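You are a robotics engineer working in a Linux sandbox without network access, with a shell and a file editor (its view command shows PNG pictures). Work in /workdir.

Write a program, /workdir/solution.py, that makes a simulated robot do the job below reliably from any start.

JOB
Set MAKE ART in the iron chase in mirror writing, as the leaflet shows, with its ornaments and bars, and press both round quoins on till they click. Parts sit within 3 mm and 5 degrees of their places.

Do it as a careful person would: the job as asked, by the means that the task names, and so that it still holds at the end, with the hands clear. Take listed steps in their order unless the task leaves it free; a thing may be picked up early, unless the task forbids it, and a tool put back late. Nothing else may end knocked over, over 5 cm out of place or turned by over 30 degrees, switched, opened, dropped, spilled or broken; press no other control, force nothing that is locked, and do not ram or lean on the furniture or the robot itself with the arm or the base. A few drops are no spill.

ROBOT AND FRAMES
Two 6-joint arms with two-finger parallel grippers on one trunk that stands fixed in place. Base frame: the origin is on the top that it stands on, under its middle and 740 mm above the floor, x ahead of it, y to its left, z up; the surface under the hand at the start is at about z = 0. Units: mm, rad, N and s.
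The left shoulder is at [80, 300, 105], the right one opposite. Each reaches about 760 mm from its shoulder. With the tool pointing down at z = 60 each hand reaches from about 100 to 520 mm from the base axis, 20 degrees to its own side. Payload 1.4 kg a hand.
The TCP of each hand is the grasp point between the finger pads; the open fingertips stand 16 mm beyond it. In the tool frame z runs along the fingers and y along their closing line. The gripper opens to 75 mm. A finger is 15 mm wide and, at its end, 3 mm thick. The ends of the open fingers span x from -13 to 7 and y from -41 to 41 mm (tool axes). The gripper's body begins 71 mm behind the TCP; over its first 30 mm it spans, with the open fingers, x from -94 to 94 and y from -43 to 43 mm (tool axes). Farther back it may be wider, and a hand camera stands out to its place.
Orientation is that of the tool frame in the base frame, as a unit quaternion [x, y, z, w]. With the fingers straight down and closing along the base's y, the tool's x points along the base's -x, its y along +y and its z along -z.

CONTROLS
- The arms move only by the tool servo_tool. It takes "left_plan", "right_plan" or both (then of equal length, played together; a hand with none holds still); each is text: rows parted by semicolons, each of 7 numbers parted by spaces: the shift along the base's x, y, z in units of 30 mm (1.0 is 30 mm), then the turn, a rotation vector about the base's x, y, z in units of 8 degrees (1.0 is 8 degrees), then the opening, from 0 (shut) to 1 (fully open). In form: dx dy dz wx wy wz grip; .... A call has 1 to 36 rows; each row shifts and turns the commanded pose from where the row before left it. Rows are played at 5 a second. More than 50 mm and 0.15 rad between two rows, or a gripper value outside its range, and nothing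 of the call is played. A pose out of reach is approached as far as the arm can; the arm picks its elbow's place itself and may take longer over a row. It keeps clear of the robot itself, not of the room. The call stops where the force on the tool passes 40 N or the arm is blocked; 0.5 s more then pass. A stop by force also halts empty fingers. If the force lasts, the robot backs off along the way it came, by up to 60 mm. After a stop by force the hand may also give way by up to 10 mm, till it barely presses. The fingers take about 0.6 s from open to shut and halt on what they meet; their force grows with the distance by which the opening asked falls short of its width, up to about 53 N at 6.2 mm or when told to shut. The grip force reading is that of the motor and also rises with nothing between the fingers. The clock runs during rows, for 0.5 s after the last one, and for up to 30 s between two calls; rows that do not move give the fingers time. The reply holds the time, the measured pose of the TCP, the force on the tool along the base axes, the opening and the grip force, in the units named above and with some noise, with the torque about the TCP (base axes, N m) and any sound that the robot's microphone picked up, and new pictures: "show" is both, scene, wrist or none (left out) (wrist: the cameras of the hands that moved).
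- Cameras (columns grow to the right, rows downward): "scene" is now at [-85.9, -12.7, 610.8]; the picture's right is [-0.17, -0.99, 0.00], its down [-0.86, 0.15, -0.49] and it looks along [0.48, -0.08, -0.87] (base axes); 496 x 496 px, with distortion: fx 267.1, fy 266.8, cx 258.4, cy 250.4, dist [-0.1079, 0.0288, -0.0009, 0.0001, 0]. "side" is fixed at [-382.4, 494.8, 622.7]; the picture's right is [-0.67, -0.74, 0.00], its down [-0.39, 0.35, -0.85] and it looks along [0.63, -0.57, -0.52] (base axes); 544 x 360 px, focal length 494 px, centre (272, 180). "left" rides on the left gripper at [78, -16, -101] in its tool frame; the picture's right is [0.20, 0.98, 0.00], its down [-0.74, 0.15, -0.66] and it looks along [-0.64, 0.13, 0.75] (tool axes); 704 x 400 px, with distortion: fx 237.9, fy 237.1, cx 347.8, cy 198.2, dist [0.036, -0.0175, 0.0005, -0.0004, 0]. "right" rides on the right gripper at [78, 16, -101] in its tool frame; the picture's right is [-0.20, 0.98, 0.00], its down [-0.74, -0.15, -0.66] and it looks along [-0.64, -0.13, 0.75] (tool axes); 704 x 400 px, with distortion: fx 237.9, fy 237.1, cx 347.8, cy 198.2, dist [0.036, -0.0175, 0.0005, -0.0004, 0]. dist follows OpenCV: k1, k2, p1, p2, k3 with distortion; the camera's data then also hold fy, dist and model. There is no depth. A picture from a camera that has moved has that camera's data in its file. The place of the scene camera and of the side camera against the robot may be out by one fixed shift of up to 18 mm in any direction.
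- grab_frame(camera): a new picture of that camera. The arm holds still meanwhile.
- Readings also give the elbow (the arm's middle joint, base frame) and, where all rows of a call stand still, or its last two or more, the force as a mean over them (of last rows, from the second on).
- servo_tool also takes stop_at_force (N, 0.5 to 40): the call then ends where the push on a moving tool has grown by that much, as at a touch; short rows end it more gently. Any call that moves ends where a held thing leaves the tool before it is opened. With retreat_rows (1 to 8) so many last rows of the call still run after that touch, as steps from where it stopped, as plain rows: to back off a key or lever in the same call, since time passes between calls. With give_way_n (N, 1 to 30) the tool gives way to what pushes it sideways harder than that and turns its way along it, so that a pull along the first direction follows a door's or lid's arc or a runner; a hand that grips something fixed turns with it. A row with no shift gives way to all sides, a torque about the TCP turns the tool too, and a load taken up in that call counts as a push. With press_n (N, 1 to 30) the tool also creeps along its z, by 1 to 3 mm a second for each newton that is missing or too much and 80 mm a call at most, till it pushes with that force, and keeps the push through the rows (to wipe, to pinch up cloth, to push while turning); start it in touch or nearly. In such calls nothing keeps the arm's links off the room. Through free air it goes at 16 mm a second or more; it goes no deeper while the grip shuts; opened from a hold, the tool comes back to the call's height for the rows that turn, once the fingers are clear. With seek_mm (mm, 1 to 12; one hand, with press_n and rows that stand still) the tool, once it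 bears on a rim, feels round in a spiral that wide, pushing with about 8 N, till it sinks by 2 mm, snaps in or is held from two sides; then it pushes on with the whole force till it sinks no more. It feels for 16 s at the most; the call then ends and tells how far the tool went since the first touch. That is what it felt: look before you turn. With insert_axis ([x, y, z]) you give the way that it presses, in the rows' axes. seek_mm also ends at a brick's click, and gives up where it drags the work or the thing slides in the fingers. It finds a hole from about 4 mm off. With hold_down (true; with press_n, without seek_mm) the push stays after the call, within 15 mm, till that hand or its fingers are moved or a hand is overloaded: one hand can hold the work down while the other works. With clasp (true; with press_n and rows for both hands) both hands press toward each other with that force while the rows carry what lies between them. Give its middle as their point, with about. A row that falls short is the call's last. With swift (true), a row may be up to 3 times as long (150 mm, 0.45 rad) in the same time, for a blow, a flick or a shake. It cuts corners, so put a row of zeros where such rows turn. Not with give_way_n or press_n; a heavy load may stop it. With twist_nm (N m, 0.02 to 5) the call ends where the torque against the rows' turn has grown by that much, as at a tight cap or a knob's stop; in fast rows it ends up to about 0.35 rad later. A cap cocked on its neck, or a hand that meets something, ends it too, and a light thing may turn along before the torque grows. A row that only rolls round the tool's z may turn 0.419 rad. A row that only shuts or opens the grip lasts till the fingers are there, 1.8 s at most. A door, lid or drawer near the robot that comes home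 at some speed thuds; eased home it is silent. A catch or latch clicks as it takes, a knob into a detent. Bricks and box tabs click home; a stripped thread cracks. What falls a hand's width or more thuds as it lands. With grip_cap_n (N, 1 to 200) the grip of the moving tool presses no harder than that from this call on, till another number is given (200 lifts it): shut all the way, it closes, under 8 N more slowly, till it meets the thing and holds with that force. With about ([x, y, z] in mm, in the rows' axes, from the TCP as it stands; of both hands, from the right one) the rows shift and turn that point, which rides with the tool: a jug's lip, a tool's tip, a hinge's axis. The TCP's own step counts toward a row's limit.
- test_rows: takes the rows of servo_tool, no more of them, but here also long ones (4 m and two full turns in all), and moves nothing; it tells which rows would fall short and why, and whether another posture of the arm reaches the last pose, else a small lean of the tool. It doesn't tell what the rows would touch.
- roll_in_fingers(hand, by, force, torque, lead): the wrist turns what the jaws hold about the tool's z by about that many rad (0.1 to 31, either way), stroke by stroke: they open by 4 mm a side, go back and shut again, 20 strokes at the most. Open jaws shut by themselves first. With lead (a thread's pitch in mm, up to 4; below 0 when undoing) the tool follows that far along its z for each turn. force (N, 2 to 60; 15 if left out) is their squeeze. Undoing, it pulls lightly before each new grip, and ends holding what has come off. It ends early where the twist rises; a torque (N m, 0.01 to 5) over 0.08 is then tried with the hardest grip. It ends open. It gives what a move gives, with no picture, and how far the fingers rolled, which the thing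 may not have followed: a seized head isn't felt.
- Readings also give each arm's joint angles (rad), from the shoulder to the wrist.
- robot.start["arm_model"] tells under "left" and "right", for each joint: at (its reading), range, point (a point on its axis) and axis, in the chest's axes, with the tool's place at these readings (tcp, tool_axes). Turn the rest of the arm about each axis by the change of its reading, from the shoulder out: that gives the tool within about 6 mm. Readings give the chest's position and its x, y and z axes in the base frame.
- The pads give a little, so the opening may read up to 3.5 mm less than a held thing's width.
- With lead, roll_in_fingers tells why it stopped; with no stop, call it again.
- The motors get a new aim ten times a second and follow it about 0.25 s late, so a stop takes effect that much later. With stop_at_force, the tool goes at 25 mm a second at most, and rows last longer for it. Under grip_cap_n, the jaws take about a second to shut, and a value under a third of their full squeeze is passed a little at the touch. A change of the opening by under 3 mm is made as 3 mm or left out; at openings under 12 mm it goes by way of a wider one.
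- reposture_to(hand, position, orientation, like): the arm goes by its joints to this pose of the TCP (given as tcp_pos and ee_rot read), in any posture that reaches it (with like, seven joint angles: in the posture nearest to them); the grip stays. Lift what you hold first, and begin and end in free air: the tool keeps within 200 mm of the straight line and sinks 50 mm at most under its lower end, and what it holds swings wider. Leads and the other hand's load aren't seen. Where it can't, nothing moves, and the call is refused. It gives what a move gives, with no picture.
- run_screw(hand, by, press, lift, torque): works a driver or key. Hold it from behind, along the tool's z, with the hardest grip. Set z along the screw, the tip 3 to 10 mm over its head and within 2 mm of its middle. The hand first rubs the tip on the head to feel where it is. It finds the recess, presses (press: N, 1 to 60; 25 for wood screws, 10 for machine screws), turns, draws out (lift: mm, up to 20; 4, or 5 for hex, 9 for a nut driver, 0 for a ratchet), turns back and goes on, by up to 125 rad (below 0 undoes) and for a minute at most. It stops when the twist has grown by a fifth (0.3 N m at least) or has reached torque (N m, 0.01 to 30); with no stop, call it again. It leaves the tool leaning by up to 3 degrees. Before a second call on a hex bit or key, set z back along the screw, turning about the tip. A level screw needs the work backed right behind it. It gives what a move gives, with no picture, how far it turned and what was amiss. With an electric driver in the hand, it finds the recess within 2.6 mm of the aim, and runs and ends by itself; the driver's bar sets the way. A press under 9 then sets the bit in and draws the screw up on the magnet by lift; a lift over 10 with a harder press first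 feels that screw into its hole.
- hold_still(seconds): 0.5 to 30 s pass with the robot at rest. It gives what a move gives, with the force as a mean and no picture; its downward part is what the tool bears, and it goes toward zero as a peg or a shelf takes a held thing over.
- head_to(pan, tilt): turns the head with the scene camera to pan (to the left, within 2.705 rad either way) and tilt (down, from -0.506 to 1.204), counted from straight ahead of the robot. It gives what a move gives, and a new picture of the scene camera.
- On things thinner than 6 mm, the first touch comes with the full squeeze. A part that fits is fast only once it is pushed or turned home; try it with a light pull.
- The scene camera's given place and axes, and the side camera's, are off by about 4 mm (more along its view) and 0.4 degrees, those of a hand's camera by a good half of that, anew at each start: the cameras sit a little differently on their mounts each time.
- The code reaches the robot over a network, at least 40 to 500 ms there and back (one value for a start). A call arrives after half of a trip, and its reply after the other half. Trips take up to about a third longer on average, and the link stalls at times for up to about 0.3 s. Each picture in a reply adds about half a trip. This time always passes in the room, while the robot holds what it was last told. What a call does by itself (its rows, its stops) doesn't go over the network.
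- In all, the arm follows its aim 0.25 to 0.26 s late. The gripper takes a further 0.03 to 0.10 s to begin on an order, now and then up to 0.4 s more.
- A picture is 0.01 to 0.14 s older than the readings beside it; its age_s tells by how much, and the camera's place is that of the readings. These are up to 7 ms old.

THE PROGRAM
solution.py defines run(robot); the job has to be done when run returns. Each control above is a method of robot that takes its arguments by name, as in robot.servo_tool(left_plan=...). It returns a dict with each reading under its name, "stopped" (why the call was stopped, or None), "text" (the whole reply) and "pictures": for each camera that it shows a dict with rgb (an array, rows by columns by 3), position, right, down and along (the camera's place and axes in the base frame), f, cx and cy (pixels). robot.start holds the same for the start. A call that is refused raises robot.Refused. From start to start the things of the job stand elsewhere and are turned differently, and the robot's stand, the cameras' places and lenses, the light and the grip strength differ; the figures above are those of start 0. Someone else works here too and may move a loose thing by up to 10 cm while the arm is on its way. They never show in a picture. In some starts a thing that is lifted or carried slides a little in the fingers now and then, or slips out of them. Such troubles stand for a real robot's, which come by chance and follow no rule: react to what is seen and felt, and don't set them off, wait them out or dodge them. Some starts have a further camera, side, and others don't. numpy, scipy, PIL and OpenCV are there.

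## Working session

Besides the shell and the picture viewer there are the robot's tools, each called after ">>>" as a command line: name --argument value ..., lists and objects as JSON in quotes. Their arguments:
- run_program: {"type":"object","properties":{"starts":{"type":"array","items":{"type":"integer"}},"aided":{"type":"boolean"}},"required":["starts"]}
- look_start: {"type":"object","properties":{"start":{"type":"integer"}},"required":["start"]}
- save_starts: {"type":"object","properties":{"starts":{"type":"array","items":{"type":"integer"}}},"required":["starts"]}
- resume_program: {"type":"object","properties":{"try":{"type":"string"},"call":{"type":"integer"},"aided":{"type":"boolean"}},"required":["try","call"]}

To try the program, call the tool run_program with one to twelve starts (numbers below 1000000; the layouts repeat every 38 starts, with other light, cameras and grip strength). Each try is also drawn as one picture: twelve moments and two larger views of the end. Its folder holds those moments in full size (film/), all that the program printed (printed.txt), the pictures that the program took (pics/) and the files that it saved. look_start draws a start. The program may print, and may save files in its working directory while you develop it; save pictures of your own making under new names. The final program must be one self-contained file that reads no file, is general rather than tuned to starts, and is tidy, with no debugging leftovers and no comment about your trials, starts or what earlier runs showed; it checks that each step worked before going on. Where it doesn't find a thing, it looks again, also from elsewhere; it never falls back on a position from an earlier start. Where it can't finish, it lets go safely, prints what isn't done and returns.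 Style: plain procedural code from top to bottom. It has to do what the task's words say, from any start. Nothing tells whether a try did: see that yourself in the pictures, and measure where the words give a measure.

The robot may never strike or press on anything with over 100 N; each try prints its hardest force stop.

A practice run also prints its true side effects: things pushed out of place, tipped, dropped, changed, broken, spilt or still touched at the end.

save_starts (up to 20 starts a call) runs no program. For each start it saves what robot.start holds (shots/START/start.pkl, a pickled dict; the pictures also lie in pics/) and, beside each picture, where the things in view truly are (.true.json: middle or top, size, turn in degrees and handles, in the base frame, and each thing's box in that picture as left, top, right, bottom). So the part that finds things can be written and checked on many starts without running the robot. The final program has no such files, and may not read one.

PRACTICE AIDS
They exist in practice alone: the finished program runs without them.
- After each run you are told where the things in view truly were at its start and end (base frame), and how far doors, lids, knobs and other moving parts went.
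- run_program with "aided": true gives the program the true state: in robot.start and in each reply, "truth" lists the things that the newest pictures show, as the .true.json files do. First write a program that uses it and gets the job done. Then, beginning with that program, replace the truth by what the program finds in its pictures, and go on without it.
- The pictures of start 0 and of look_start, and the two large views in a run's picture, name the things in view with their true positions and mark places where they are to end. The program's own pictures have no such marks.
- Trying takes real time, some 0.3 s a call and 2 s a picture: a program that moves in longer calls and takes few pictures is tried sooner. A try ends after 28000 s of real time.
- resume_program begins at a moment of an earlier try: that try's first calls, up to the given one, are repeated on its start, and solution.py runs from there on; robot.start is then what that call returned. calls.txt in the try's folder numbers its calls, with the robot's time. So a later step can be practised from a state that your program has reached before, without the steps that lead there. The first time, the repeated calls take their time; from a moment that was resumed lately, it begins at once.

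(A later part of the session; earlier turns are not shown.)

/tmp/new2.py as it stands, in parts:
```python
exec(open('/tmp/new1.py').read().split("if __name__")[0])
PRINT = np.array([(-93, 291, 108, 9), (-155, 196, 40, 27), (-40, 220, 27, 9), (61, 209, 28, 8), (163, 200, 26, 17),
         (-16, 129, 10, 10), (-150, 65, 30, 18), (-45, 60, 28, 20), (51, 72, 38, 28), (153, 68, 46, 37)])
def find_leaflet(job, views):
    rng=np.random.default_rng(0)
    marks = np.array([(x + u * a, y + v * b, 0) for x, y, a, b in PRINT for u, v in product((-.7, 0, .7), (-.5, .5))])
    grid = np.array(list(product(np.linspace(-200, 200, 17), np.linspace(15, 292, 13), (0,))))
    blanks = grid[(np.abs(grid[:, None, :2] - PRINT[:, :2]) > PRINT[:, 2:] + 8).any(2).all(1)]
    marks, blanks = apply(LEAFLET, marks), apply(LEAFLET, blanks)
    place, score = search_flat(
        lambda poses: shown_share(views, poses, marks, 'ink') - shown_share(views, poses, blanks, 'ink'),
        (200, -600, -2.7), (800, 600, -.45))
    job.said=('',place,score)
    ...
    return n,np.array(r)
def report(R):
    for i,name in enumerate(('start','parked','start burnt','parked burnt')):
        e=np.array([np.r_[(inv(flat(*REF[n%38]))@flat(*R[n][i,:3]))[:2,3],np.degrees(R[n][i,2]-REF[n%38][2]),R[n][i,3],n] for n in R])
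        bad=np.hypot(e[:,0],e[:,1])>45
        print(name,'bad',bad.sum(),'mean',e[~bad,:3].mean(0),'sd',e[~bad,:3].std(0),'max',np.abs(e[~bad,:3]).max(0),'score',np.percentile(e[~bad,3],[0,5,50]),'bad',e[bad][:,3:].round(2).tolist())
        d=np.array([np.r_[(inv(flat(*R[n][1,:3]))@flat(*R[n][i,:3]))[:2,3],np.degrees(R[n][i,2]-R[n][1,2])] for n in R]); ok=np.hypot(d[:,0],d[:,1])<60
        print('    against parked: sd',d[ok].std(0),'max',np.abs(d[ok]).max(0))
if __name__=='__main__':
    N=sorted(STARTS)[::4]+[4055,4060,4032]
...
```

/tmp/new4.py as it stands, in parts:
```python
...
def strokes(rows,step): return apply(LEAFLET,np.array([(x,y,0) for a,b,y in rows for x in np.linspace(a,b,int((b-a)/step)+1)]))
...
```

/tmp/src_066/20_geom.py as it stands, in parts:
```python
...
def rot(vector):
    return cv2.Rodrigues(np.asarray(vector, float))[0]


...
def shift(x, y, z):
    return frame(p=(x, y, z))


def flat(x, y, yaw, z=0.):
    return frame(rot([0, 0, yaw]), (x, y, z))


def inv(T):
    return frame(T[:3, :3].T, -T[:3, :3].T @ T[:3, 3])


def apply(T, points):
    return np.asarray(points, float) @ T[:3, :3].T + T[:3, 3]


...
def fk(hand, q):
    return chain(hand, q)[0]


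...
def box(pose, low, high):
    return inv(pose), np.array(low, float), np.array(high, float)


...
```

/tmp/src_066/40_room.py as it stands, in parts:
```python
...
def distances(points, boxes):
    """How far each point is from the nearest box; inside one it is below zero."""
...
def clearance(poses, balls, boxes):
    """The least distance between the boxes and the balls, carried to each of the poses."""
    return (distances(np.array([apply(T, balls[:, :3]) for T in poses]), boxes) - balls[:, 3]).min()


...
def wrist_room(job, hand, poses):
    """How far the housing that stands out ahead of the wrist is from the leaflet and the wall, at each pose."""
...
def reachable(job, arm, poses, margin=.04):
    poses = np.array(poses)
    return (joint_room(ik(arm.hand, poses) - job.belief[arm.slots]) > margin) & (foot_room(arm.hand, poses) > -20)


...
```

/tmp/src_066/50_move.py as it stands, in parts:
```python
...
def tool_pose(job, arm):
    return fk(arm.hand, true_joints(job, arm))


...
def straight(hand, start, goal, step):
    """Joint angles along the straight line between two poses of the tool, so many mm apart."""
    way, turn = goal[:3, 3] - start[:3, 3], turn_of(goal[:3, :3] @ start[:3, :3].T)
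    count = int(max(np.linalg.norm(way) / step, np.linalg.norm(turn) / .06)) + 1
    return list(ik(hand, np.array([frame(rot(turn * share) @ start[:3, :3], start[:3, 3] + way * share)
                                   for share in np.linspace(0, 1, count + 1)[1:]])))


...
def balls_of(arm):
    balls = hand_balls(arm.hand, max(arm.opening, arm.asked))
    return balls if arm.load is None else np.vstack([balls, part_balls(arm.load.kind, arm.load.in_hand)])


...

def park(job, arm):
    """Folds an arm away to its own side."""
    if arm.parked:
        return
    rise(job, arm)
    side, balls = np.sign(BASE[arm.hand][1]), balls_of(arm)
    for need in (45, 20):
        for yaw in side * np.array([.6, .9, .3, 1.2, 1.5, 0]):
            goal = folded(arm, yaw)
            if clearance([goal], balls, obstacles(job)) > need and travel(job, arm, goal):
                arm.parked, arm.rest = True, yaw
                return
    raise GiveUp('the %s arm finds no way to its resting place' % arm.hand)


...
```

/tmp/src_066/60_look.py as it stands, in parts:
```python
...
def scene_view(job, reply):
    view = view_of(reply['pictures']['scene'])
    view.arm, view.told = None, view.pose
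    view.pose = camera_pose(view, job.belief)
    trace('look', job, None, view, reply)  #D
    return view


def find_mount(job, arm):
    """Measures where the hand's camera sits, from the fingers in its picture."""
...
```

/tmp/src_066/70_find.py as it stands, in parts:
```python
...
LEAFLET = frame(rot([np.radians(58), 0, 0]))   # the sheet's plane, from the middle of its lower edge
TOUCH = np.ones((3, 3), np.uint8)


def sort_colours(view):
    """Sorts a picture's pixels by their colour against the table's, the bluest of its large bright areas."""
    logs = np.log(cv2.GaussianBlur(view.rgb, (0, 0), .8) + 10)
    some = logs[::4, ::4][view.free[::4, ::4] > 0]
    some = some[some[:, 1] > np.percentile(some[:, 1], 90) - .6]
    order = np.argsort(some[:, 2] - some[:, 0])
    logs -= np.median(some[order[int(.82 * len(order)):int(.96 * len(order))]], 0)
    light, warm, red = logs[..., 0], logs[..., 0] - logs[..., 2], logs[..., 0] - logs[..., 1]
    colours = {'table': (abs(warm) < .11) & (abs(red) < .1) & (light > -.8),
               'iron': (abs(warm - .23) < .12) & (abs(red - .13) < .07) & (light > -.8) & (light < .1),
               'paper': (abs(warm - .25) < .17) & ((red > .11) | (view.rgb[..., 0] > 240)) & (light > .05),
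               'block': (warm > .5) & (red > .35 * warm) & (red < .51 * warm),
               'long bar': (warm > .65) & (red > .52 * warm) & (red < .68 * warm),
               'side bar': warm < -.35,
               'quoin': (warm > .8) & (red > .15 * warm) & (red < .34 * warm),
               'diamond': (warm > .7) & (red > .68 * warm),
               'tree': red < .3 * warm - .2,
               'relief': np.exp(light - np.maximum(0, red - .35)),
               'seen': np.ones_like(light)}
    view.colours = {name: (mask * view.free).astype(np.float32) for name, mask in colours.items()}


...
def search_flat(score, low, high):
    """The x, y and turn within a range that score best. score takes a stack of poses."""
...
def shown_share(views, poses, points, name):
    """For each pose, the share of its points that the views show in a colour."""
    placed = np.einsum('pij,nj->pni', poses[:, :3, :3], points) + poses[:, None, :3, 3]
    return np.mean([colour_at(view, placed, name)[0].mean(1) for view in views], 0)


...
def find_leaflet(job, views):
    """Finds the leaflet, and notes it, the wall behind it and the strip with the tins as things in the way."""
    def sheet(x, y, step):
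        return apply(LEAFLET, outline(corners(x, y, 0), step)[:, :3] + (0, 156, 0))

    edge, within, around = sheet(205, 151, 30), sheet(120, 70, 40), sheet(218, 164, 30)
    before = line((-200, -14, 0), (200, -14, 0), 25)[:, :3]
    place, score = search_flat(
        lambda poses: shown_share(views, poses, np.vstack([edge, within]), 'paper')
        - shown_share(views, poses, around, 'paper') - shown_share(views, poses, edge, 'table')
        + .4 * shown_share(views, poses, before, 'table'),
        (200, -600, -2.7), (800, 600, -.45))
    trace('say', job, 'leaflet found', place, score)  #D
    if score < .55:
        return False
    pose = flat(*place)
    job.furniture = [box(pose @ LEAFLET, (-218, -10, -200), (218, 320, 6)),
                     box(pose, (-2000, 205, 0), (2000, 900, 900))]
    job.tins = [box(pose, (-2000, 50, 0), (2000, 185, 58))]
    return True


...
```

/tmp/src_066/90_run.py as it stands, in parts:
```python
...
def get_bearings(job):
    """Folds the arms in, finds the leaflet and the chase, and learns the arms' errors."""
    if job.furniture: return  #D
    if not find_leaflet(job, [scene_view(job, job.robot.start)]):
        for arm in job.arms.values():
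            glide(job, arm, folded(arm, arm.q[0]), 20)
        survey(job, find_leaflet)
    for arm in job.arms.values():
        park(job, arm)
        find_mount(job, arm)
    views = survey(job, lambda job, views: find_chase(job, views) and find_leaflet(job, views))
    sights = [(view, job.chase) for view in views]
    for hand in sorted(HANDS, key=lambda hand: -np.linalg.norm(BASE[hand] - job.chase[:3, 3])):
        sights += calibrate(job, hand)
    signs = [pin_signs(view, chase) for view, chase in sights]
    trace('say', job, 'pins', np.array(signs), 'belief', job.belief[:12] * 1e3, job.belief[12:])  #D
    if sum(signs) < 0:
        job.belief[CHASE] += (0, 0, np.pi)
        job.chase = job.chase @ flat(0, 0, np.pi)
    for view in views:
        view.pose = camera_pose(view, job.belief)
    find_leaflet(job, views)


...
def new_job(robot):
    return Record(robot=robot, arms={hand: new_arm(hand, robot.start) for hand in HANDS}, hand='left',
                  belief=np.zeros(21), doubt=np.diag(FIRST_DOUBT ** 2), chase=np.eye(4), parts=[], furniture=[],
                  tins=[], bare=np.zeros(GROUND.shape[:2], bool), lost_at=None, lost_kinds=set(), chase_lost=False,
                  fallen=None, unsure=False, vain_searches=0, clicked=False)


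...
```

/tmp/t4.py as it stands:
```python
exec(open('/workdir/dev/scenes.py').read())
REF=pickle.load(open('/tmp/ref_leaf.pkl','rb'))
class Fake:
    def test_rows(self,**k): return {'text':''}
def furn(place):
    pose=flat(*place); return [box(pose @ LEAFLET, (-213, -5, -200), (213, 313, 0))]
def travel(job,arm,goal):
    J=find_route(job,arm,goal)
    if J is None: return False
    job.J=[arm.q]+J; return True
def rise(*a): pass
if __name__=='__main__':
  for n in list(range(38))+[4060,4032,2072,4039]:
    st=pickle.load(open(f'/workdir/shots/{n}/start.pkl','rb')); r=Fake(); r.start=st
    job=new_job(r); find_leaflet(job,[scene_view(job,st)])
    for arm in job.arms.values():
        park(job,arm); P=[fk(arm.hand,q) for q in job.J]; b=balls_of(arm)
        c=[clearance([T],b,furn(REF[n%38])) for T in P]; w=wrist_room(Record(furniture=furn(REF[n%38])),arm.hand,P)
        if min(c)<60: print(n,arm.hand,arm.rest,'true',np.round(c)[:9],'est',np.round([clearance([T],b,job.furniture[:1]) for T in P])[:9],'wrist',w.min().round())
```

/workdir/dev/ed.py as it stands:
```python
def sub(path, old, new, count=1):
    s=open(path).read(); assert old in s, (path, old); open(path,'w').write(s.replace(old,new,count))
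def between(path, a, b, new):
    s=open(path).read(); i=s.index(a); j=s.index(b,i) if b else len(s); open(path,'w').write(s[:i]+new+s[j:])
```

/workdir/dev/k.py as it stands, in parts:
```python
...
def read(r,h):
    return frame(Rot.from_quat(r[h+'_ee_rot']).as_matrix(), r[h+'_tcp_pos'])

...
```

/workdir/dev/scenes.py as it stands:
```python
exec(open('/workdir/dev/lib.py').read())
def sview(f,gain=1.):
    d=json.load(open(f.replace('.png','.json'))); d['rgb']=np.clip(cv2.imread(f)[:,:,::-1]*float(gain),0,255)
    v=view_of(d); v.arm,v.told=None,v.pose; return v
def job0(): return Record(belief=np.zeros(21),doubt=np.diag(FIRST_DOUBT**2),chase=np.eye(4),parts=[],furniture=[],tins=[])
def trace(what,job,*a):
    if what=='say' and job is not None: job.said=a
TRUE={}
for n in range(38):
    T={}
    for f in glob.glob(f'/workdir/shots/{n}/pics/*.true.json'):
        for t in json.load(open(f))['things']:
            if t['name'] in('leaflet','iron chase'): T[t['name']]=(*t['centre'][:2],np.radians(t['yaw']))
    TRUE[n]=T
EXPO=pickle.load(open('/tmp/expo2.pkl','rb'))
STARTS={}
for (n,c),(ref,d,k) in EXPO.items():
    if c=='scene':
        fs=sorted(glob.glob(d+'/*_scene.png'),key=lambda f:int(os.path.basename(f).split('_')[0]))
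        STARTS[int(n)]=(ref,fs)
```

```bash
cd /workdir; cp -r src /tmp/src_069_backup; python3 - <<'E'
exec(open('/workdir/dev/ed.py').read())
p='src/70_find.py'
sub(p,'''TOUCH = np.ones((3, 3), np.uint8)
''','''# Level strokes on the sheet, as x from, x to and y, that run over its print and over bare paper.
INKED = ((-190, 10, 294), (-199, -199, 268), (-95, -95, 267), (9, 9, 267), (113, 113, 267), (-185, -125, 199),
         (-60, -20, 221), (40, 85, 211), (140, 188, 204), (-197, -197, 133), (-95, -95, 133), (-15, -15, 131),
         (-172, -128, 65), (-62, -28, 61), (28, 80, 89), (28, 80, 61), (125, 190, 91), (125, 190, 51))
BLANK = ((35, 200, 294), (-180, -180, 269), (40, 40, 265), (-200, 200, 243), (-103, -103, 206), (0, 0, 210),
         (105, 105, 208), (-200, 200, 154), (-70, -70, 133), (10, 95, 128), (-200, -10, 109), (-102, -102, 58),
         (-2, -2, 65), (-200, 200, 19))
TABLE_TINT = np.array([0, .15, .23])   # logs of the table's red, green and blue against its red
TOUCH = np.ones((3, 3), np.uint8)
''')
sub(p,'''    """Sorts a picture's pixels by their colour against the table's, the bluest of its large bright areas."""
''','''    """Sorts a picture's pixels by their colour against the table's, the bluest of its large bright areas.
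    If glare burns the table out, its usual tint stands in, and all that is burnt out counts as table."""
''')
sub(p,'''    logs -= np.median(some[order[int(.82 * len(order)):int(.96 * len(order))]], 0)
''','''    table, blue = np.median(some[order[int(.82 * len(order)):int(.96 * len(order))]], 0), logs[..., 2]
    ink = np.clip((cv2.dilate(blue, np.ones((31, 31))) - blue - .1) / .3, 0, 1)
    if table[2] > np.log(255):
        table = table[0] + TABLE_TINT
        logs = np.where(blue[..., None] > np.log(255), table, logs)
    logs = logs - table
''')
sub(p,'''               'paper': (abs(warm - .25) < .17) & ((red > .11) | (view.rgb[..., 0] > 240)) & (light > .05),
''','''               'ink': cv2.GaussianBlur(ink, (0, 0), 1.5),
''')
between(p,'def find_leaflet(job, views):','    trace(\'say\', job, \'leaflet found\'','''def strokes(rows, step):
    return apply(LEAFLET, np.array([(x, y, 0) for a, b, y in rows for x in np.linspace(a, b, (b - a) // step + 1)]))


def find_leaflet(job, views):
    """Finds the leaflet by its print, and notes it, the wall behind it and the strip with the tins as things in the
    way. As its columns look alike, a closer search follows the first."""
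    inked, blank = strokes(INKED, 20), strokes(BLANK, 30)
    place = np.array([500, 0, -np.pi / 2])
    for span in ((300, 600, 1.1), (140, 140, .35)):
        place, score = search_flat(
            lambda poses: shown_share(views, poses, inked, 'ink') - shown_share(views, poses, blank, 'ink'),
            place - span, place + span)
''')
sub(p,'''    if score < .55:
        return False
    pose = flat(*place)''','''    if score < .45:
        return False
    pose = flat(*place)''')
E
cat > /tmp/t6.py <<'E'
exec(open('/workdir/dev/scenes.py').read())
REF=pickle.load(open('/tmp/ref_leaf.pkl','rb'))
exec('def report'+open('/tmp/new2.py').read().split('def report')[1].split('if __name__')[0])
from multiprocessing import Pool
cv2.setNumThreads(1)
def one(n):
    r=[]; ref,fs=STARTS[n]
    for f,g in ((fs[0],1),(fs[1],1),(fs[0],240/ref[0]),(fs[1],240/ref[0])):
        job=job0(); find_leaflet(job,[sview(f,g)]); r.append(np.r_[job.said[1],job.said[2]])
    return n,np.array(r)
if __name__=='__main__':
    N=sorted(STARTS)
    t=time.time(); R=dict(Pool(2).map(one,N)); print(time.time()-t); pickle.dump(R,open('/tmp/new_leaf.pkl','wb')); report(R)
    print([(n,R[n][:,3].round(2).tolist()) for n in R if R[n][:,3].min()<.5])
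E
export OMP_NUM_THREADS=1 OPENBLAS_NUM_THREADS=1; python3 /tmp/t6.py
```

```text
451.0359525680542
start bad 0 mean [-0.64 -1.85  0.09] sd [5.97 8.46 0.86] max [16.76 23.08  2.57] score [0.63 0.68 0.88] bad []
    against parked: sd [1.09 1.24 0.37] max [8.28 6.66 2.26]
parked bad 0 mean [-0.67 -1.76 -0.03] sd [5.81 8.66 0.76] max [15.42 24.3   2.32] score [0.55 0.86 0.9 ] bad []
    against parked: sd [0. 0. 0.] max [0. 0. 0.]
start burnt bad 2 mean [-0.43 -2.06  0.11] sd [6.04 8.88 1.  ] max [16.12 25.72  3.4 ] score [0.42 0.52 0.7 ] bad [[0.42, 2026.0], [0.4, 2028.0]]
    against parked: sd [1.31 1.28 0.52] max [7.35 4.62 2.78]
parked burnt bad 0 mean [-0.08 -2.27  0.23] sd [6.08 9.07 1.01] max [15.12 26.64  2.92] score [0.33 0.52 0.7 ] bad []
    against parked: sd [1.13 1.06 0.54] max [4.06 3.57 1.83]
[(18, [0.9, 0.55, 0.71, 0.37]), (23, [0.67, 0.89, 0.43, 0.53]), (2018, [0.65, 0.9, 0.46, 0.61]), (2026, [0.68, 0.88, 0.42, 0.43]), (2028, [0.73, 0.81, 0.4, 0.33]), (2033, [0.89, 0.89, 0.5, 0.49]), (2039, [0.87, 0.88, 0.52, 0.45]), (2050, [0.78, 0.78, 0.42, 0.44]), (3014, [0.71, 0.89, 0.43, 0.55]), (3025, [0.69, 0.91, 0.48, 0.58]), (3044, [0.63, 0.87, 0.48, 0.67]), (3059, [0.88, 0.88, 0.53, 0.48]), (3070, [0.88, 0.89, 0.53, 0.5]), (4028, [0.89, 0.88, 0.54, 0.48]), (4032, [0.66, 0.9, 0.48, 0.66]), (4035, [0.77, 0.9, 0.49, 0.55])]
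```

```bash
cd /workdir; python3 - <<'E'
exec(open('/workdir/dev/ed.py').read())
p='src/70_find.py'
between(p,'INKED = (','TABLE_TINT','''INKED = ((-190, 10, 293), (-199, -199, 267), (-95, -95, 266), (9, 9, 266), (113, 113, 266), (-185, -125, 198),
         (-60, -20, 220), (40, 85, 210), (140, 188, 203), (-197, -197, 132), (-95, -95, 132), (-15, -15, 130),
         (-172, -128, 64), (-62, -28, 60), (28, 80, 88), (28, 80, 60), (125, 190, 90), (125, 190, 50))
BLANK = ((35, 200, 293), (-180, -180, 268), (40, 40, 264), (-200, 200, 242), (-103, -103, 205), (0, 0, 209),
         (105, 105, 207), (-200, 200, 153), (-70, -70, 132), (10, 95, 127), (-200, -10, 108), (-102, -102, 57),
         (-2, -2, 64), (-200, 200, 18))
''')
sub('src/50_move.py','''def park(job, arm):
''','''def back_away(job, arm):
    """Takes a hand that is near the leaflet straight away from it."""
    pose, balls = tool_pose(job, arm), balls_of(arm)
    goals = [shift(*rot([0, 0, yaw]) @ (50, 0, 0)) @ pose for yaw in np.arange(24) * np.pi / 12]
    room = np.minimum([clearance([goal], balls, job.furniture) for goal in goals], wrist_room(job, arm.hand, goals))
    if clearance([pose], balls, job.furniture) < 30:
        glide(job, arm, goals[np.argmax(room - 1000 * ~reachable(job, arm, goals))])


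def park(job, arm):
''')
sub('src/90_run.py','''    """Folds the arms in, finds the leaflet and the chase, and learns the arms' errors."""
''','''    """Folds the arms in, finds the leaflet and the chase, and learns the arms' errors. As these are not known at
    first, the leaflet gets a wider berth then."""
''')
sub('src/90_run.py','''    for arm in job.arms.values():
        park(job, arm)
        find_mount(job, arm)
''','''    job.furniture = [(into, low - 20, high + 20) for into, low, high in job.furniture]
    for arm in job.arms.values():
        back_away(job, arm)
        park(job, arm)
        find_mount(job, arm)
''')
E
cat > /tmp/t7.py <<'E'
exec(open('/tmp/t4.py').read().rsplit("if __name__",1)[0])
def glide(job,arm,goal,*a):
    job.pre=[arm.q]+straight(arm.hand,tool_pose(job,arm),goal,12); job.way=goal[:3,3]-tool_pose(job,arm)[:3,3]; arm.q=job.pre[-1]; arm.aim=arm.q.copy()
for n in list(range(38))+[4060,4032,2072,4039,4055]:
    st=pickle.load(open(f'/workdir/shots/{n}/start.pkl','rb')); r=Fake(); r.start=st
    job=new_job(r); assert find_leaflet(job,[scene_view(job,st)])
    job.furniture = [(into, low - 20, high + 20) for into, low, high in job.furniture]
    for arm in job.arms.values():
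        job.pre=[]; job.way=np.zeros(3); back_away(job,arm)
        park(job,arm); P=[fk(arm.hand,q) for q in job.pre+job.J]; b=balls_of(arm)
        c=[clearance([T],b,furn(REF[n%38])) for T in P]; w=wrist_room(Record(furniture=furn(REF[n%38])),arm.hand,P)
        if min(c)<60 or job.pre or abs(arm.rest)!=.6: print(n,arm.hand,arm.rest,'way',(rot([0,0,-REF[n%38][2]])@job.way).round()[:2],'true',np.round(c)[:18],'wrist',w[0].round(),w.min().round())
E
python3 /tmp/t7.py
```

```text
4 right -0.9 way [ -1. -50.] true [ 25.  34.  42.  51.  59.  68.  68.  82.  98. 114. 130. 139. 148. 134. 123. 116. 115. 120.] wrist 70.0 70.0
11 right -0.6 way [ 20. -46.] true [ 31.  40.  48.  57.  66.  75.  75.  77.  84.  93. 105. 119. 135.] wrist 33.0 33.0
19 left 0.6 way [  5. -50.] true [106. 108. 110. 113. 116. 120. 120. 141. 166. 193. 221. 249. 276. 303. 328. 351.] wrist 103.0 103.0
20 right -1.5 way [ 15. -48.] true [-23. -15.  -7.  -1.   7.  10.  10.  11.  18.  32.  47.  63.  80.  97. 113. 127. 137. 145.] wrist 13.0 11.0
32 right -0.6 way [ -5. -50.] true [ 33.  41.  49.  58.  66.  75.  75.  88. 101. 116. 105. 101. 102.  89.  82.  86. 104.] wrist 74.0 74.0
4060 right -0.6 way [ -5. -50.] true [ 32.  41.  49.  58.  66.  75.  75.  79.  83.  90.  84.  83.  87.  77.  74.  82. 104.] wrist 74.0 74.0
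4032 right -0.9 way [ -1. -50.] true [ 25.  34.  42.  51.  59.  68.  68.  82.  98. 114. 130. 139. 148. 134. 123. 116. 115. 120.] wrist 70.0 70.0
2072 right -1.5 way [ 15. -48.] true [-21. -14.  -6.   1.   9.  12.  12.  13.  20.  33.  48.  64.  80.  97. 113. 127. 138. 146.] wrist 9.0 7.0
4039 right -0.6 way [ 20. -46.] true [ 32.  40.  49.  58.  66.  75.  75.  77.  84.  93. 106. 119. 135.] wrist 34.0 34.0
```

View /workdir/shots/2072/pics/000_scene.png

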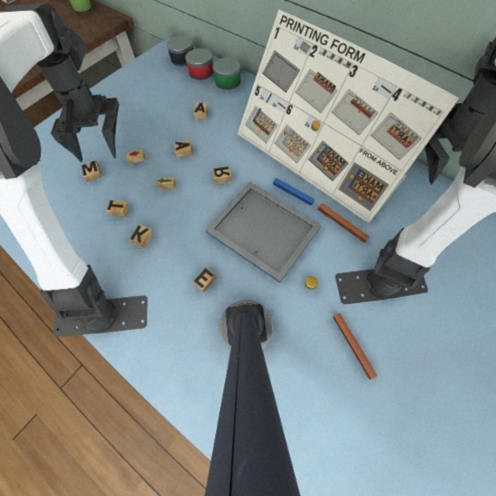

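```bash
cd /workdir; cat > /tmp/t8.py <<'E'
exec(open('/tmp/t7.py').read().split("for n in list")[0])
for n in (20,2072):
  for mode in ('old','new'):
    st=pickle.load(open(f'/workdir/shots/{n}/start.pkl','rb')); r=Fake(); r.start=st
    job=new_job(r); assert find_leaflet(job,[scene_view(job,st)])
    if mode=='new': job.furniture = [(into, low - 20, high + 20) for into, low, high in job.furniture]
    arm=job.arms['right']; job.pre=[]
    if mode=='new': back_away(job,arm)
    park(job,arm); P=[fk(arm.hand,q) for q in job.pre+job.J]; b=balls_of(arm); F=furn(REF[n%38])
    S=inv(flat(*REF[n%38])@LEAFLET)
    print(n,mode,arm.rest)
    for T in P[:10]:
        pts=apply(T,b[:,:3]); d=distances(pts,F)-b[:,3]; k=d.argmin(); kf=d[b[:,3]==0].argmin()
        print('  ',T[:3,3].round(),'clear',d[k].round(),b[k].round(),'on sheet',apply(S,pts[k]).round(),'finger',d[kf].round(),apply(S,pts[kf]).round(),'wrist',wrist_room(Record(furniture=F),'right',[T])[0].round(), 'wall',clearance([T],b,[box(flat(*REF[n%38]), (-2000, 205, 0), (2000, 900, 900))]).round())
E
python3 /tmp/t8.py
```

```text
20 old -0.9
   [ 239. -467.  134.] clear -23.0 [-92.  64. -54.   0.] on sheet [190. 236. -23.] finger -23.0 [190. 236. -23.] wrist 13.0 wall -32.0
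   [ 229. -465.  135.] clear -14.0 [-92.  64. -54.   0.] on sheet [199. 239. -24.] finger -14.0 [199. 239. -24.] wrist 21.0 wall -24.0
   [ 220. -463.  136.] clear -4.0 [-92.  64. -54.   0.] on sheet [209. 243. -25.] finger -4.0 [209. 243. -25.] wrist 29.0 wall -15.0
   [ 211. -460.  137.] clear 6.0 [-92.  64. -54.   0.] on sheet [219. 246. -25.] finger 6.0 [219. 246. -25.] wrist 38.0 wall -5.0
   [ 202. -458.  138.] clear 16.0 [-92.  64. -54.   0.] on sheet [229. 250. -24.] finger 16.0 [229. 250. -24.] wrist 47.0 wall 6.0
   [ 195. -455.  139.] clear 27.0 [-92.  64. -54.   0.] on sheet [240. 253. -23.] finger 27.0 [240. 253. -23.] wrist 57.0 wall 19.0
   [ 187. -451.  139.] clear 39.0 [-92.  64. -54.   0.] on sheet [252. 256. -22.] finger 39.0 [252. 256. -22.] wrist 67.0 wall 32.0
   [ 181. -448.  140.] clear 51.0 [-92.  64. -54.   0.] on sheet [264. 258. -20.] finger 51.0 [264. 258. -20.] wrist 77.0 wall 46.0
   [ 175. -445.  140.] clear 61.0 [-64.  64. -54.   0.] on sheet [274. 241.   3.] finger 61.0 [274. 241.   3.] wrist 87.0 wall 52.0
20 new -1.5
   [ 239. -467.  134.] clear -23.0 [-92.  64. -54.   0.] on sheet [190. 236. -23.] finger -23.0 [190. 236. -23.] wrist 13.0 wall -32.0
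   [ 231. -462.  134.] clear -15.0 [-92.  64. -54.   0.] on sheet [193. 230. -15.] finger -15.0 [193. 230. -15.] wrist 12.0 wall -22.0
   [ 222. -457.  134.] clear -7.0 [-92.  64. -54.   0.] on sheet [196. 225.  -7.] finger -7.0 [196. 225.  -7.] wrist 11.0 wall -13.0
   [ 214. -452.  134.] clear -1.0 [-80.  58. -43.   0.] on sheet [212. 209.  -1.] finger -1.0 [212. 209.  -1.] wrist 11.0 wall -3.0
   [ 205. -447.  134.] clear 7.0 [-92.  38. -54.   0.] on sheet [220. 226.  -6.] finger 7.0 [220. 226.  -6.] wrist 14.0 wall 7.0
   [ 196. -442.  134.] clear 10.0 [-92.  38. -54.   0.] on sheet [223. 221.   2.] finger 10.0 [223. 221.   2.] wrist 17.0 wall 16.0
   [ 196. -442.  134.] clear 10.0 [-92.  38. -54.   0.] on sheet [223. 221.   2.] finger 10.0 [223. 221.   2.] wrist 17.0 wall 16.0
   [ 188. -448.  135.] clear 11.0 [-92.  64. -54.   0.] on sheet [217. 216.  10.] finger 11.0 [217. 216.  10.] wrist 32.0 wall 16.0
   [ 179. -453.  135.] clear 18.0 [-92.  64. -54.   0.] on sheet [231. 222.   4.] finger 18.0 [231. 222.   4.] wrist 48.0 wall 19.0
   [ 170. -458.  136.] clear 32.0 [-92.  64. -54.   0.] on sheet [245. 228.  -2.] finger 32.0 [245. 228.  -2.] wrist 64.0 wall 22.0
2072 old -0.9
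   [ 233. -466.  130.] clear -21.0 [-92.  64. -54.   0.] on sheet [192. 228. -22.] finger -21.0 [192. 228. -22.] wrist 9.0 wall -28.0
   [ 225. -464.  131.] clear -13.0 [-92.  64. -54.   0.] on sheet [200. 232. -23.] finger -13.0 [200. 232. -23.] wrist 16.0 wall -21.0
   [ 217. -462.  133.] clear -5.0 [-92.  64. -54.   0.] on sheet [208. 236. -24.] finger -5.0 [208. 236. -24.] wrist 24.0 wall -14.0
   [ 210. -460.  134.] clear 4.0 [-92.  64. -54.   0.] on sheet [217. 240. -24.] finger 4.0 [217. 240. -24.] wrist 33.0 wall -6.0
   [ 203. -458.  136.] clear 12.0 [-92.  64. -54.   0.] on sheet [225. 244. -24.] finger 12.0 [225. 244. -24.] wrist 41.0 wall 3.0
   [ 196. -455.  137.] clear 22.0 [-92.  64. -54.   0.] on sheet [235. 248. -24.] finger 22.0 [235. 248. -24.] wrist 50.0 wall 13.0
   [ 190. -453.  138.] clear 32.0 [-92.  64. -54.   0.] on sheet [245. 251. -23.] finger 32.0 [245. 251. -23.] wrist 60.0 wall 24.0
   [ 185. -450.  139.] clear 42.0 [-92.  64. -54.   0.] on sheet [255. 255. -22.] finger 42.0 [255. 255. -22.] wrist 69.0 wall 36.0
   [ 180. -447.  139.] clear 52.0 [-92.  64. -54.   0.] on sheet [265. 257. -20.] finger 52.0 [265. 257. -20.] wrist 78.0 wall 48.0
   [ 175. -445.  140.] clear 61.0 [-64.  64. -54.   0.] on sheet [274. 241.   3.] finger 61.0 [274. 241.   3.] wrist 87.0 wall 52.0
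2072 new -1.5
   [ 233. -466.  130.] clear -21.0 [-92.  64. -54.   0.] on sheet [192. 228. -22.] finger -21.0 [192. 228. -22.] wrist 9.0 wall -28.0
   [ 225. -461.  130.] clear -14.0 [-92.  64. -54.   0.] on sheet [195. 223. -14.] finger -14.0 [195. 223. -14.] wrist 8.0 wall -18.0
   [ 216. -456.  130.] clear -6.0 [-92.  64. -54.   0.] on sheet [198. 217.  -6.] finger -6.0 [198. 217.  -6.] wrist 7.0 wall -8.0
   [ 207. -451.  130.] clear 1.0 [-80.  58. -43.   0.] on sheet [214. 201.  -0.] finger 1.0 [214. 201.  -0.] wrist 8.0 wall 1.0
   [ 199. -446.  130.] clear 9.0 [-92.  38. -54.   0.] on sheet [222. 218.  -6.] finger 9.0 [222. 218.  -6.] wrist 11.0 wall 11.0
   [ 190. -441.  130.] clear 12.0 [-92.  38. -54.   0.] on sheet [225. 213.   3.] finger 12.0 [225. 213.   3.] wrist 15.0 wall 20.0
   [ 190. -441.  130.] clear 12.0 [-92.  38. -54.   0.] on sheet [225. 213.   3.] finger 12.0 [225. 213.   3.] wrist 15.0 wall 20.0
   [ 182. -446.  131.] clear 13.0 [-92.  64. -54.   0.] on sheet [219. 209.  11.] finger 13.0 [219. 209.  11.] wrist 30.0 wall 20.0
   [ 174. -451.  132.] clear 20.0 [-92.  64. -54.   0.] on sheet [232. 215.   5.] finger 20.0 [232. 215.   5.] wrist 46.0 wall 22.0
   [ 166. -456.  133.] clear 33.0 [-92.  64. -54.   0.] on sheet [246. 221.  -1.] finger 33.0 [246. 221.  -1.] wrist 63.0 wall 26.0
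```

```bash
cd /workdir; python3 - <<'E'
exec(open('/workdir/dev/ed.py').read())
between('src/50_move.py','def back_away(job, arm):','def park(job, arm):','''def back_away(job, arm):
    """Takes a hand that is near the leaflet a step in the direction that gives it and its wrist the most room."""
    pose, balls = tool_pose(job, arm), balls_of(arm)
    if clearance([pose], balls, job.furniture[:1]) < 55:
        goals = [shift(*rot([0, 0, yaw]) @ (50, 0, 0)) @ pose for yaw in np.arange(24) * np.pi / 12]
        room = wrist_room(job, arm.hand, goals) + [clearance([goal], balls, job.furniture) for goal in goals]
        glide(job, arm, goals[np.argmax(np.where(reachable(job, arm, goals), room, -np.inf))])


''')
E
cat > /tmp/t7.py <<'E'
exec(open('/tmp/t4.py').read().rsplit("if __name__",1)[0])
def glide(job,arm,goal,*a):
    job.pre=[arm.q]+straight(arm.hand,tool_pose(job,arm),goal,12); job.way=goal[:3,3]-tool_pose(job,arm)[:3,3]; arm.q=job.pre[-1]; arm.aim=arm.q.copy()
for n in [4,11,19,20,32,4060,4032,2072,4039]:
  st=pickle.load(open(f'/workdir/shots/{n}/start.pkl','rb')); r=Fake(); r.start=st
  for err in ((0,0),(-15,0),(15,0),(0,15),(0,-15)):
    job=new_job(r); place=(flat(*REF[n%38])@shift(*err,0)); pose=place
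    job.furniture = [box(pose @ LEAFLET, (-218, -10, -200), (218, 320, 6)),box(pose, (-2000, 205, 0), (2000, 900, 900))]; job.tins = [box(pose, (-2000, 50, 0), (2000, 185, 58))]
    for arm in job.arms.values():
        job.pre=[]; job.way=np.zeros(3); back_away(job,arm)
        park(job,arm); P=[fk(arm.hand,q) for q in job.pre+job.J]; b=balls_of(arm)
        c=[clearance([T],b,furn(REF[n%38])) for T in P]; w=wrist_room(Record(furniture=furn(REF[n%38])),arm.hand,P)
        if min(c)<60 or job.pre or abs(arm.rest)!=.6: print(n,err,arm.hand,arm.rest,'way',(rot([0,0,-REF[n%38][2]])@job.way).round()[:2],'true',np.round(c)[:16],'wrist',w[0].round(),w.min().round())
E
python3 /tmp/t7.py
```

```text
4 (0, 0) right -0.6 way [ -1. -50.] true [25. 34. 42. 51. 59. 68. 68. 65. 63. 61. 60. 46. 38. 39. 51. 44.] wrist 70.0 55.0
4 (-15, 0) right -0.6 way [ -1. -50.] true [25. 34. 42. 51. 59. 68. 68. 65. 63. 61. 60. 46. 38. 39. 51. 44.] wrist 70.0 55.0
4 (15, 0) right -0.9 way [ -1. -50.] true [25. 34. 42. 51. 59. 68. 68. 71. 75. 78. 62. 52. 51. 58. 45. 40.] wrist 70.0 57.0
4 (0, 15) right -0.6 way [ -1. -50.] true [25. 34. 42. 51. 59. 68. 68. 51. 36. 26. 30. 47. 40. 43. 54.] wrist 70.0 50.0
4 (0, -15) right -0.9 way [ -1. -50.] true [ 25.  34.  42.  51.  59.  68.  68.  80.  92. 105.  86.  72.  69.  72.  58.  49.] wrist 70.0 70.0
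11 (0, 0) right -0.6 way [ 20. -46.] true [ 31.  40.  48.  57.  66.  75.  75.  77.  84.  93. 105. 119. 135.] wrist 33.0 33.0
11 (-15, 0) right -0.6 way [ 20. -46.] true [ 31.  40.  48.  57.  66.  75.  75.  77.  84.  93. 105. 119. 135.] wrist 33.0 33.0
11 (15, 0) right -0.6 way [ 31. -39.] true [ 31.  40.  49.  58.  67.  76.  76.  80.  88.  97. 108. 121. 135.] wrist 33.0 33.0
11 (0, 15) right -0.6 way [ 31. -39.] true [ 31.  40.  49.  58.  67.  76.  76.  80.  88.  97. 108. 121. 135.] wrist 33.0 33.0
11 (0, -15) right -0.6 way [ 20. -46.] true [ 31.  40.  48.  57.  66.  75.  75.  77.  84.  93. 105. 119. 135.] wrist 33.0 33.0
20 (0, 0) right -0.9 way [ 15. -48.] true [-23. -15.  -7.  -1.   7.  10.  10.  13.  18.  12.  13.  20.  30.  40.  51.  61.] wrist 13.0 11.0
20 (-15, 0) right -0.9 way [ 15. -48.] true [-23. -15.  -7.  -1.   7.  10.  10.  12.  14.  13.   9.  13.  21.  30.  40.  51.] wrist 13.0 11.0
20 (15, 0) right -1.2 way [ 15. -48.] true [-23. -15.  -7.  -1.   7.  10.  10.  11.  14.  25.  37.  51.  65.  80.  94. 105.] wrist 13.0 11.0
20 (0, 15) right -0.9 way [ 27. -42.] true [-23. -16.  -9.  -2.   6.  13.  13.  16.  19.  16.  16.  20.  27.  34.  43.  52.] wrist 13.0 13.0
20 (0, -15) right -1.5 way [ 15. -48.] true [-23. -15.  -7.  -1.   7.  10.  10.  11.  18.  32.  47.  63.  80.  97. 113. 127.] wrist 13.0 11.0
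32 (0, 0) right -0.6 way [ -5. -50.] true [ 33.  41.  49.  58.  66.  75.  75.  59.  52.  57.  65.  62.  65.  80. 104.] wrist 74.0 69.0
32 (-15, 0) right -0.6 way [ -5. -50.] true [ 33.  41.  49.  58.  66.  75.  75.  59.  52.  57.  65.  62.  65.  80. 104.] wrist 74.0 69.0
32 (15, 0) right -0.6 way [ -5. -50.] true [ 33.  41.  49.  58.  66.  75.  75.  59.  52.  57.  65.  62.  65.  80. 104.] wrist 74.0 69.0
32 (0, 15) right -0.6 way [ -5. -50.] true [ 33.  41.  49.  58.  66.  75.  75.  59.  52.  57.  65.  62.  65.  80. 104.] wrist 74.0 69.0
32 (0, -15) right -0.6 way [ -5. -50.] true [ 33.  41.  49.  58.  66.  75.  75.  59.  52.  57.  65.  62.  65.  80. 104.] wrist 74.0 69.0
4060 (0, 0) right -0.6 way [ -5. -50.] true [ 32.  41.  49.  58.  66.  75.  75.  59.  52.  57.  65.  62.  65.  80. 104.] wrist 74.0 69.0
4060 (-15, 0) right -0.6 way [ -5. -50.] true [ 32.  41.  49.  58.  66.  75.  75.  59.  52.  57.  65.  62.  65.  80. 104.] wrist 74.0 69.0
4060 (15, 0) right -0.6 way [ -5. -50.] true [ 32.  41.  49.  58.  66.  75.  75.  59.  52.  57.  65.  62.  65.  80. 104.] wrist 74.0 69.0
4060 (0, 15) right -0.6 way [ -5. -50.] true [ 32.  41.  49.  58.  66.  75.  75.  59.  52.  57.  65.  62.  65.  80. 104.] wrist 74.0 69.0
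4060 (0, -15) right -0.6 way [ -5. -50.] true [ 32.  41.  49.  58.  66.  75.  75.  59.  52.  57.  65.  62.  65.  80. 104.] wrist 74.0 69.0
4032 (0, 0) right -0.6 way [ -1. -50.] true [25. 34. 42. 51. 59. 68. 68. 65. 63. 61. 60. 46. 38. 39. 51. 44.] wrist 70.0 55.0
4032 (-15, 0) right -0.6 way [ -1. -50.] true [25. 34. 42. 51. 59. 68. 68. 65. 63. 61. 60. 46. 38. 39. 51. 44.] wrist 70.0 55.0
4032 (15, 0) right -0.9 way [ -1. -50.] true [25. 34. 42. 51. 59. 68. 68. 71. 75. 78. 62. 52. 51. 58. 45. 40.] wrist 70.0 57.0
4032 (0, 15) right -0.6 way [ -1. -50.] true [25. 34. 42. 51. 59. 68. 68. 50. 36. 26. 30. 47. 40. 43. 54.] wrist 70.0 50.0
4032 (0, -15) right -0.9 way [ -1. -50.] true [ 25.  34.  42.  51.  59.  68.  68.  80.  92. 105.  86.  72.  69.  72.  58.  49.] wrist 70.0 70.0
2072 (0, 0) right -0.9 way [ 15. -48.] true [-21. -14.  -6.   1.   9.  12.  12.  17.  20.  16.  14.  18.  25.  34.  43.  52.] wrist 9.0 7.0
2072 (-15, 0) right -0.9 way [ 15. -48.] true [-21. -14.  -6.   1.   9.  12.  12.  14.  17.  15.  11.  12.  18.  26.  34.  43.] wrist 9.0 7.0
2072 (15, 0) right -1.2 way [ 27. -42.] true [-21. -15.  -8.  -1.   7.  15.  15.  18.  21.  21.  26.  35.  45.  57.  70.  83.] wrist 9.0 9.0
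2072 (0, 15) right -0.9 way [ 27. -42.] true [-21. -15.  -8.  -1.   7.  15.  15.  24.  20.  18.  20.  24.  31.  38.  45.  54.] wrist 9.0 9.0
2072 (0, -15) right -1.5 way [ 15. -48.] true [-21. -14.  -6.   1.   9.  12.  12.  13.  20.  33.  48.  64.  80.  97. 113. 127.] wrist 9.0 7.0
4039 (0, 0) right -0.6 way [ 20. -46.] true [ 32.  40.  49.  58.  66.  75.  75.  77.  84.  93. 106. 119. 135.] wrist 34.0 34.0
4039 (-15, 0) right -0.6 way [ 20. -46.] true [ 32.  40.  49.  58.  66.  75.  75.  77.  84.  93. 106. 119. 135.] wrist 34.0 34.0
4039 (15, 0) right -0.6 way [ 31. -39.] true [ 32.  40.  49.  58.  67.  76.  76.  81.  88.  97. 108. 121. 135.] wrist 34.0 34.0
4039 (0, 15) right -0.6 way [ 31. -39.] true [ 32.  40.  49.  58.  67.  76.  76.  81.  88.  97. 108. 121. 135.] wrist 34.0 34.0
4039 (0, -15) right -0.6 way [ 20. -46.] true [ 32.  40.  49.  58.  66.  75.  75.  77.  84.  93. 106. 119. 135.] wrist 34.0 34.0
```

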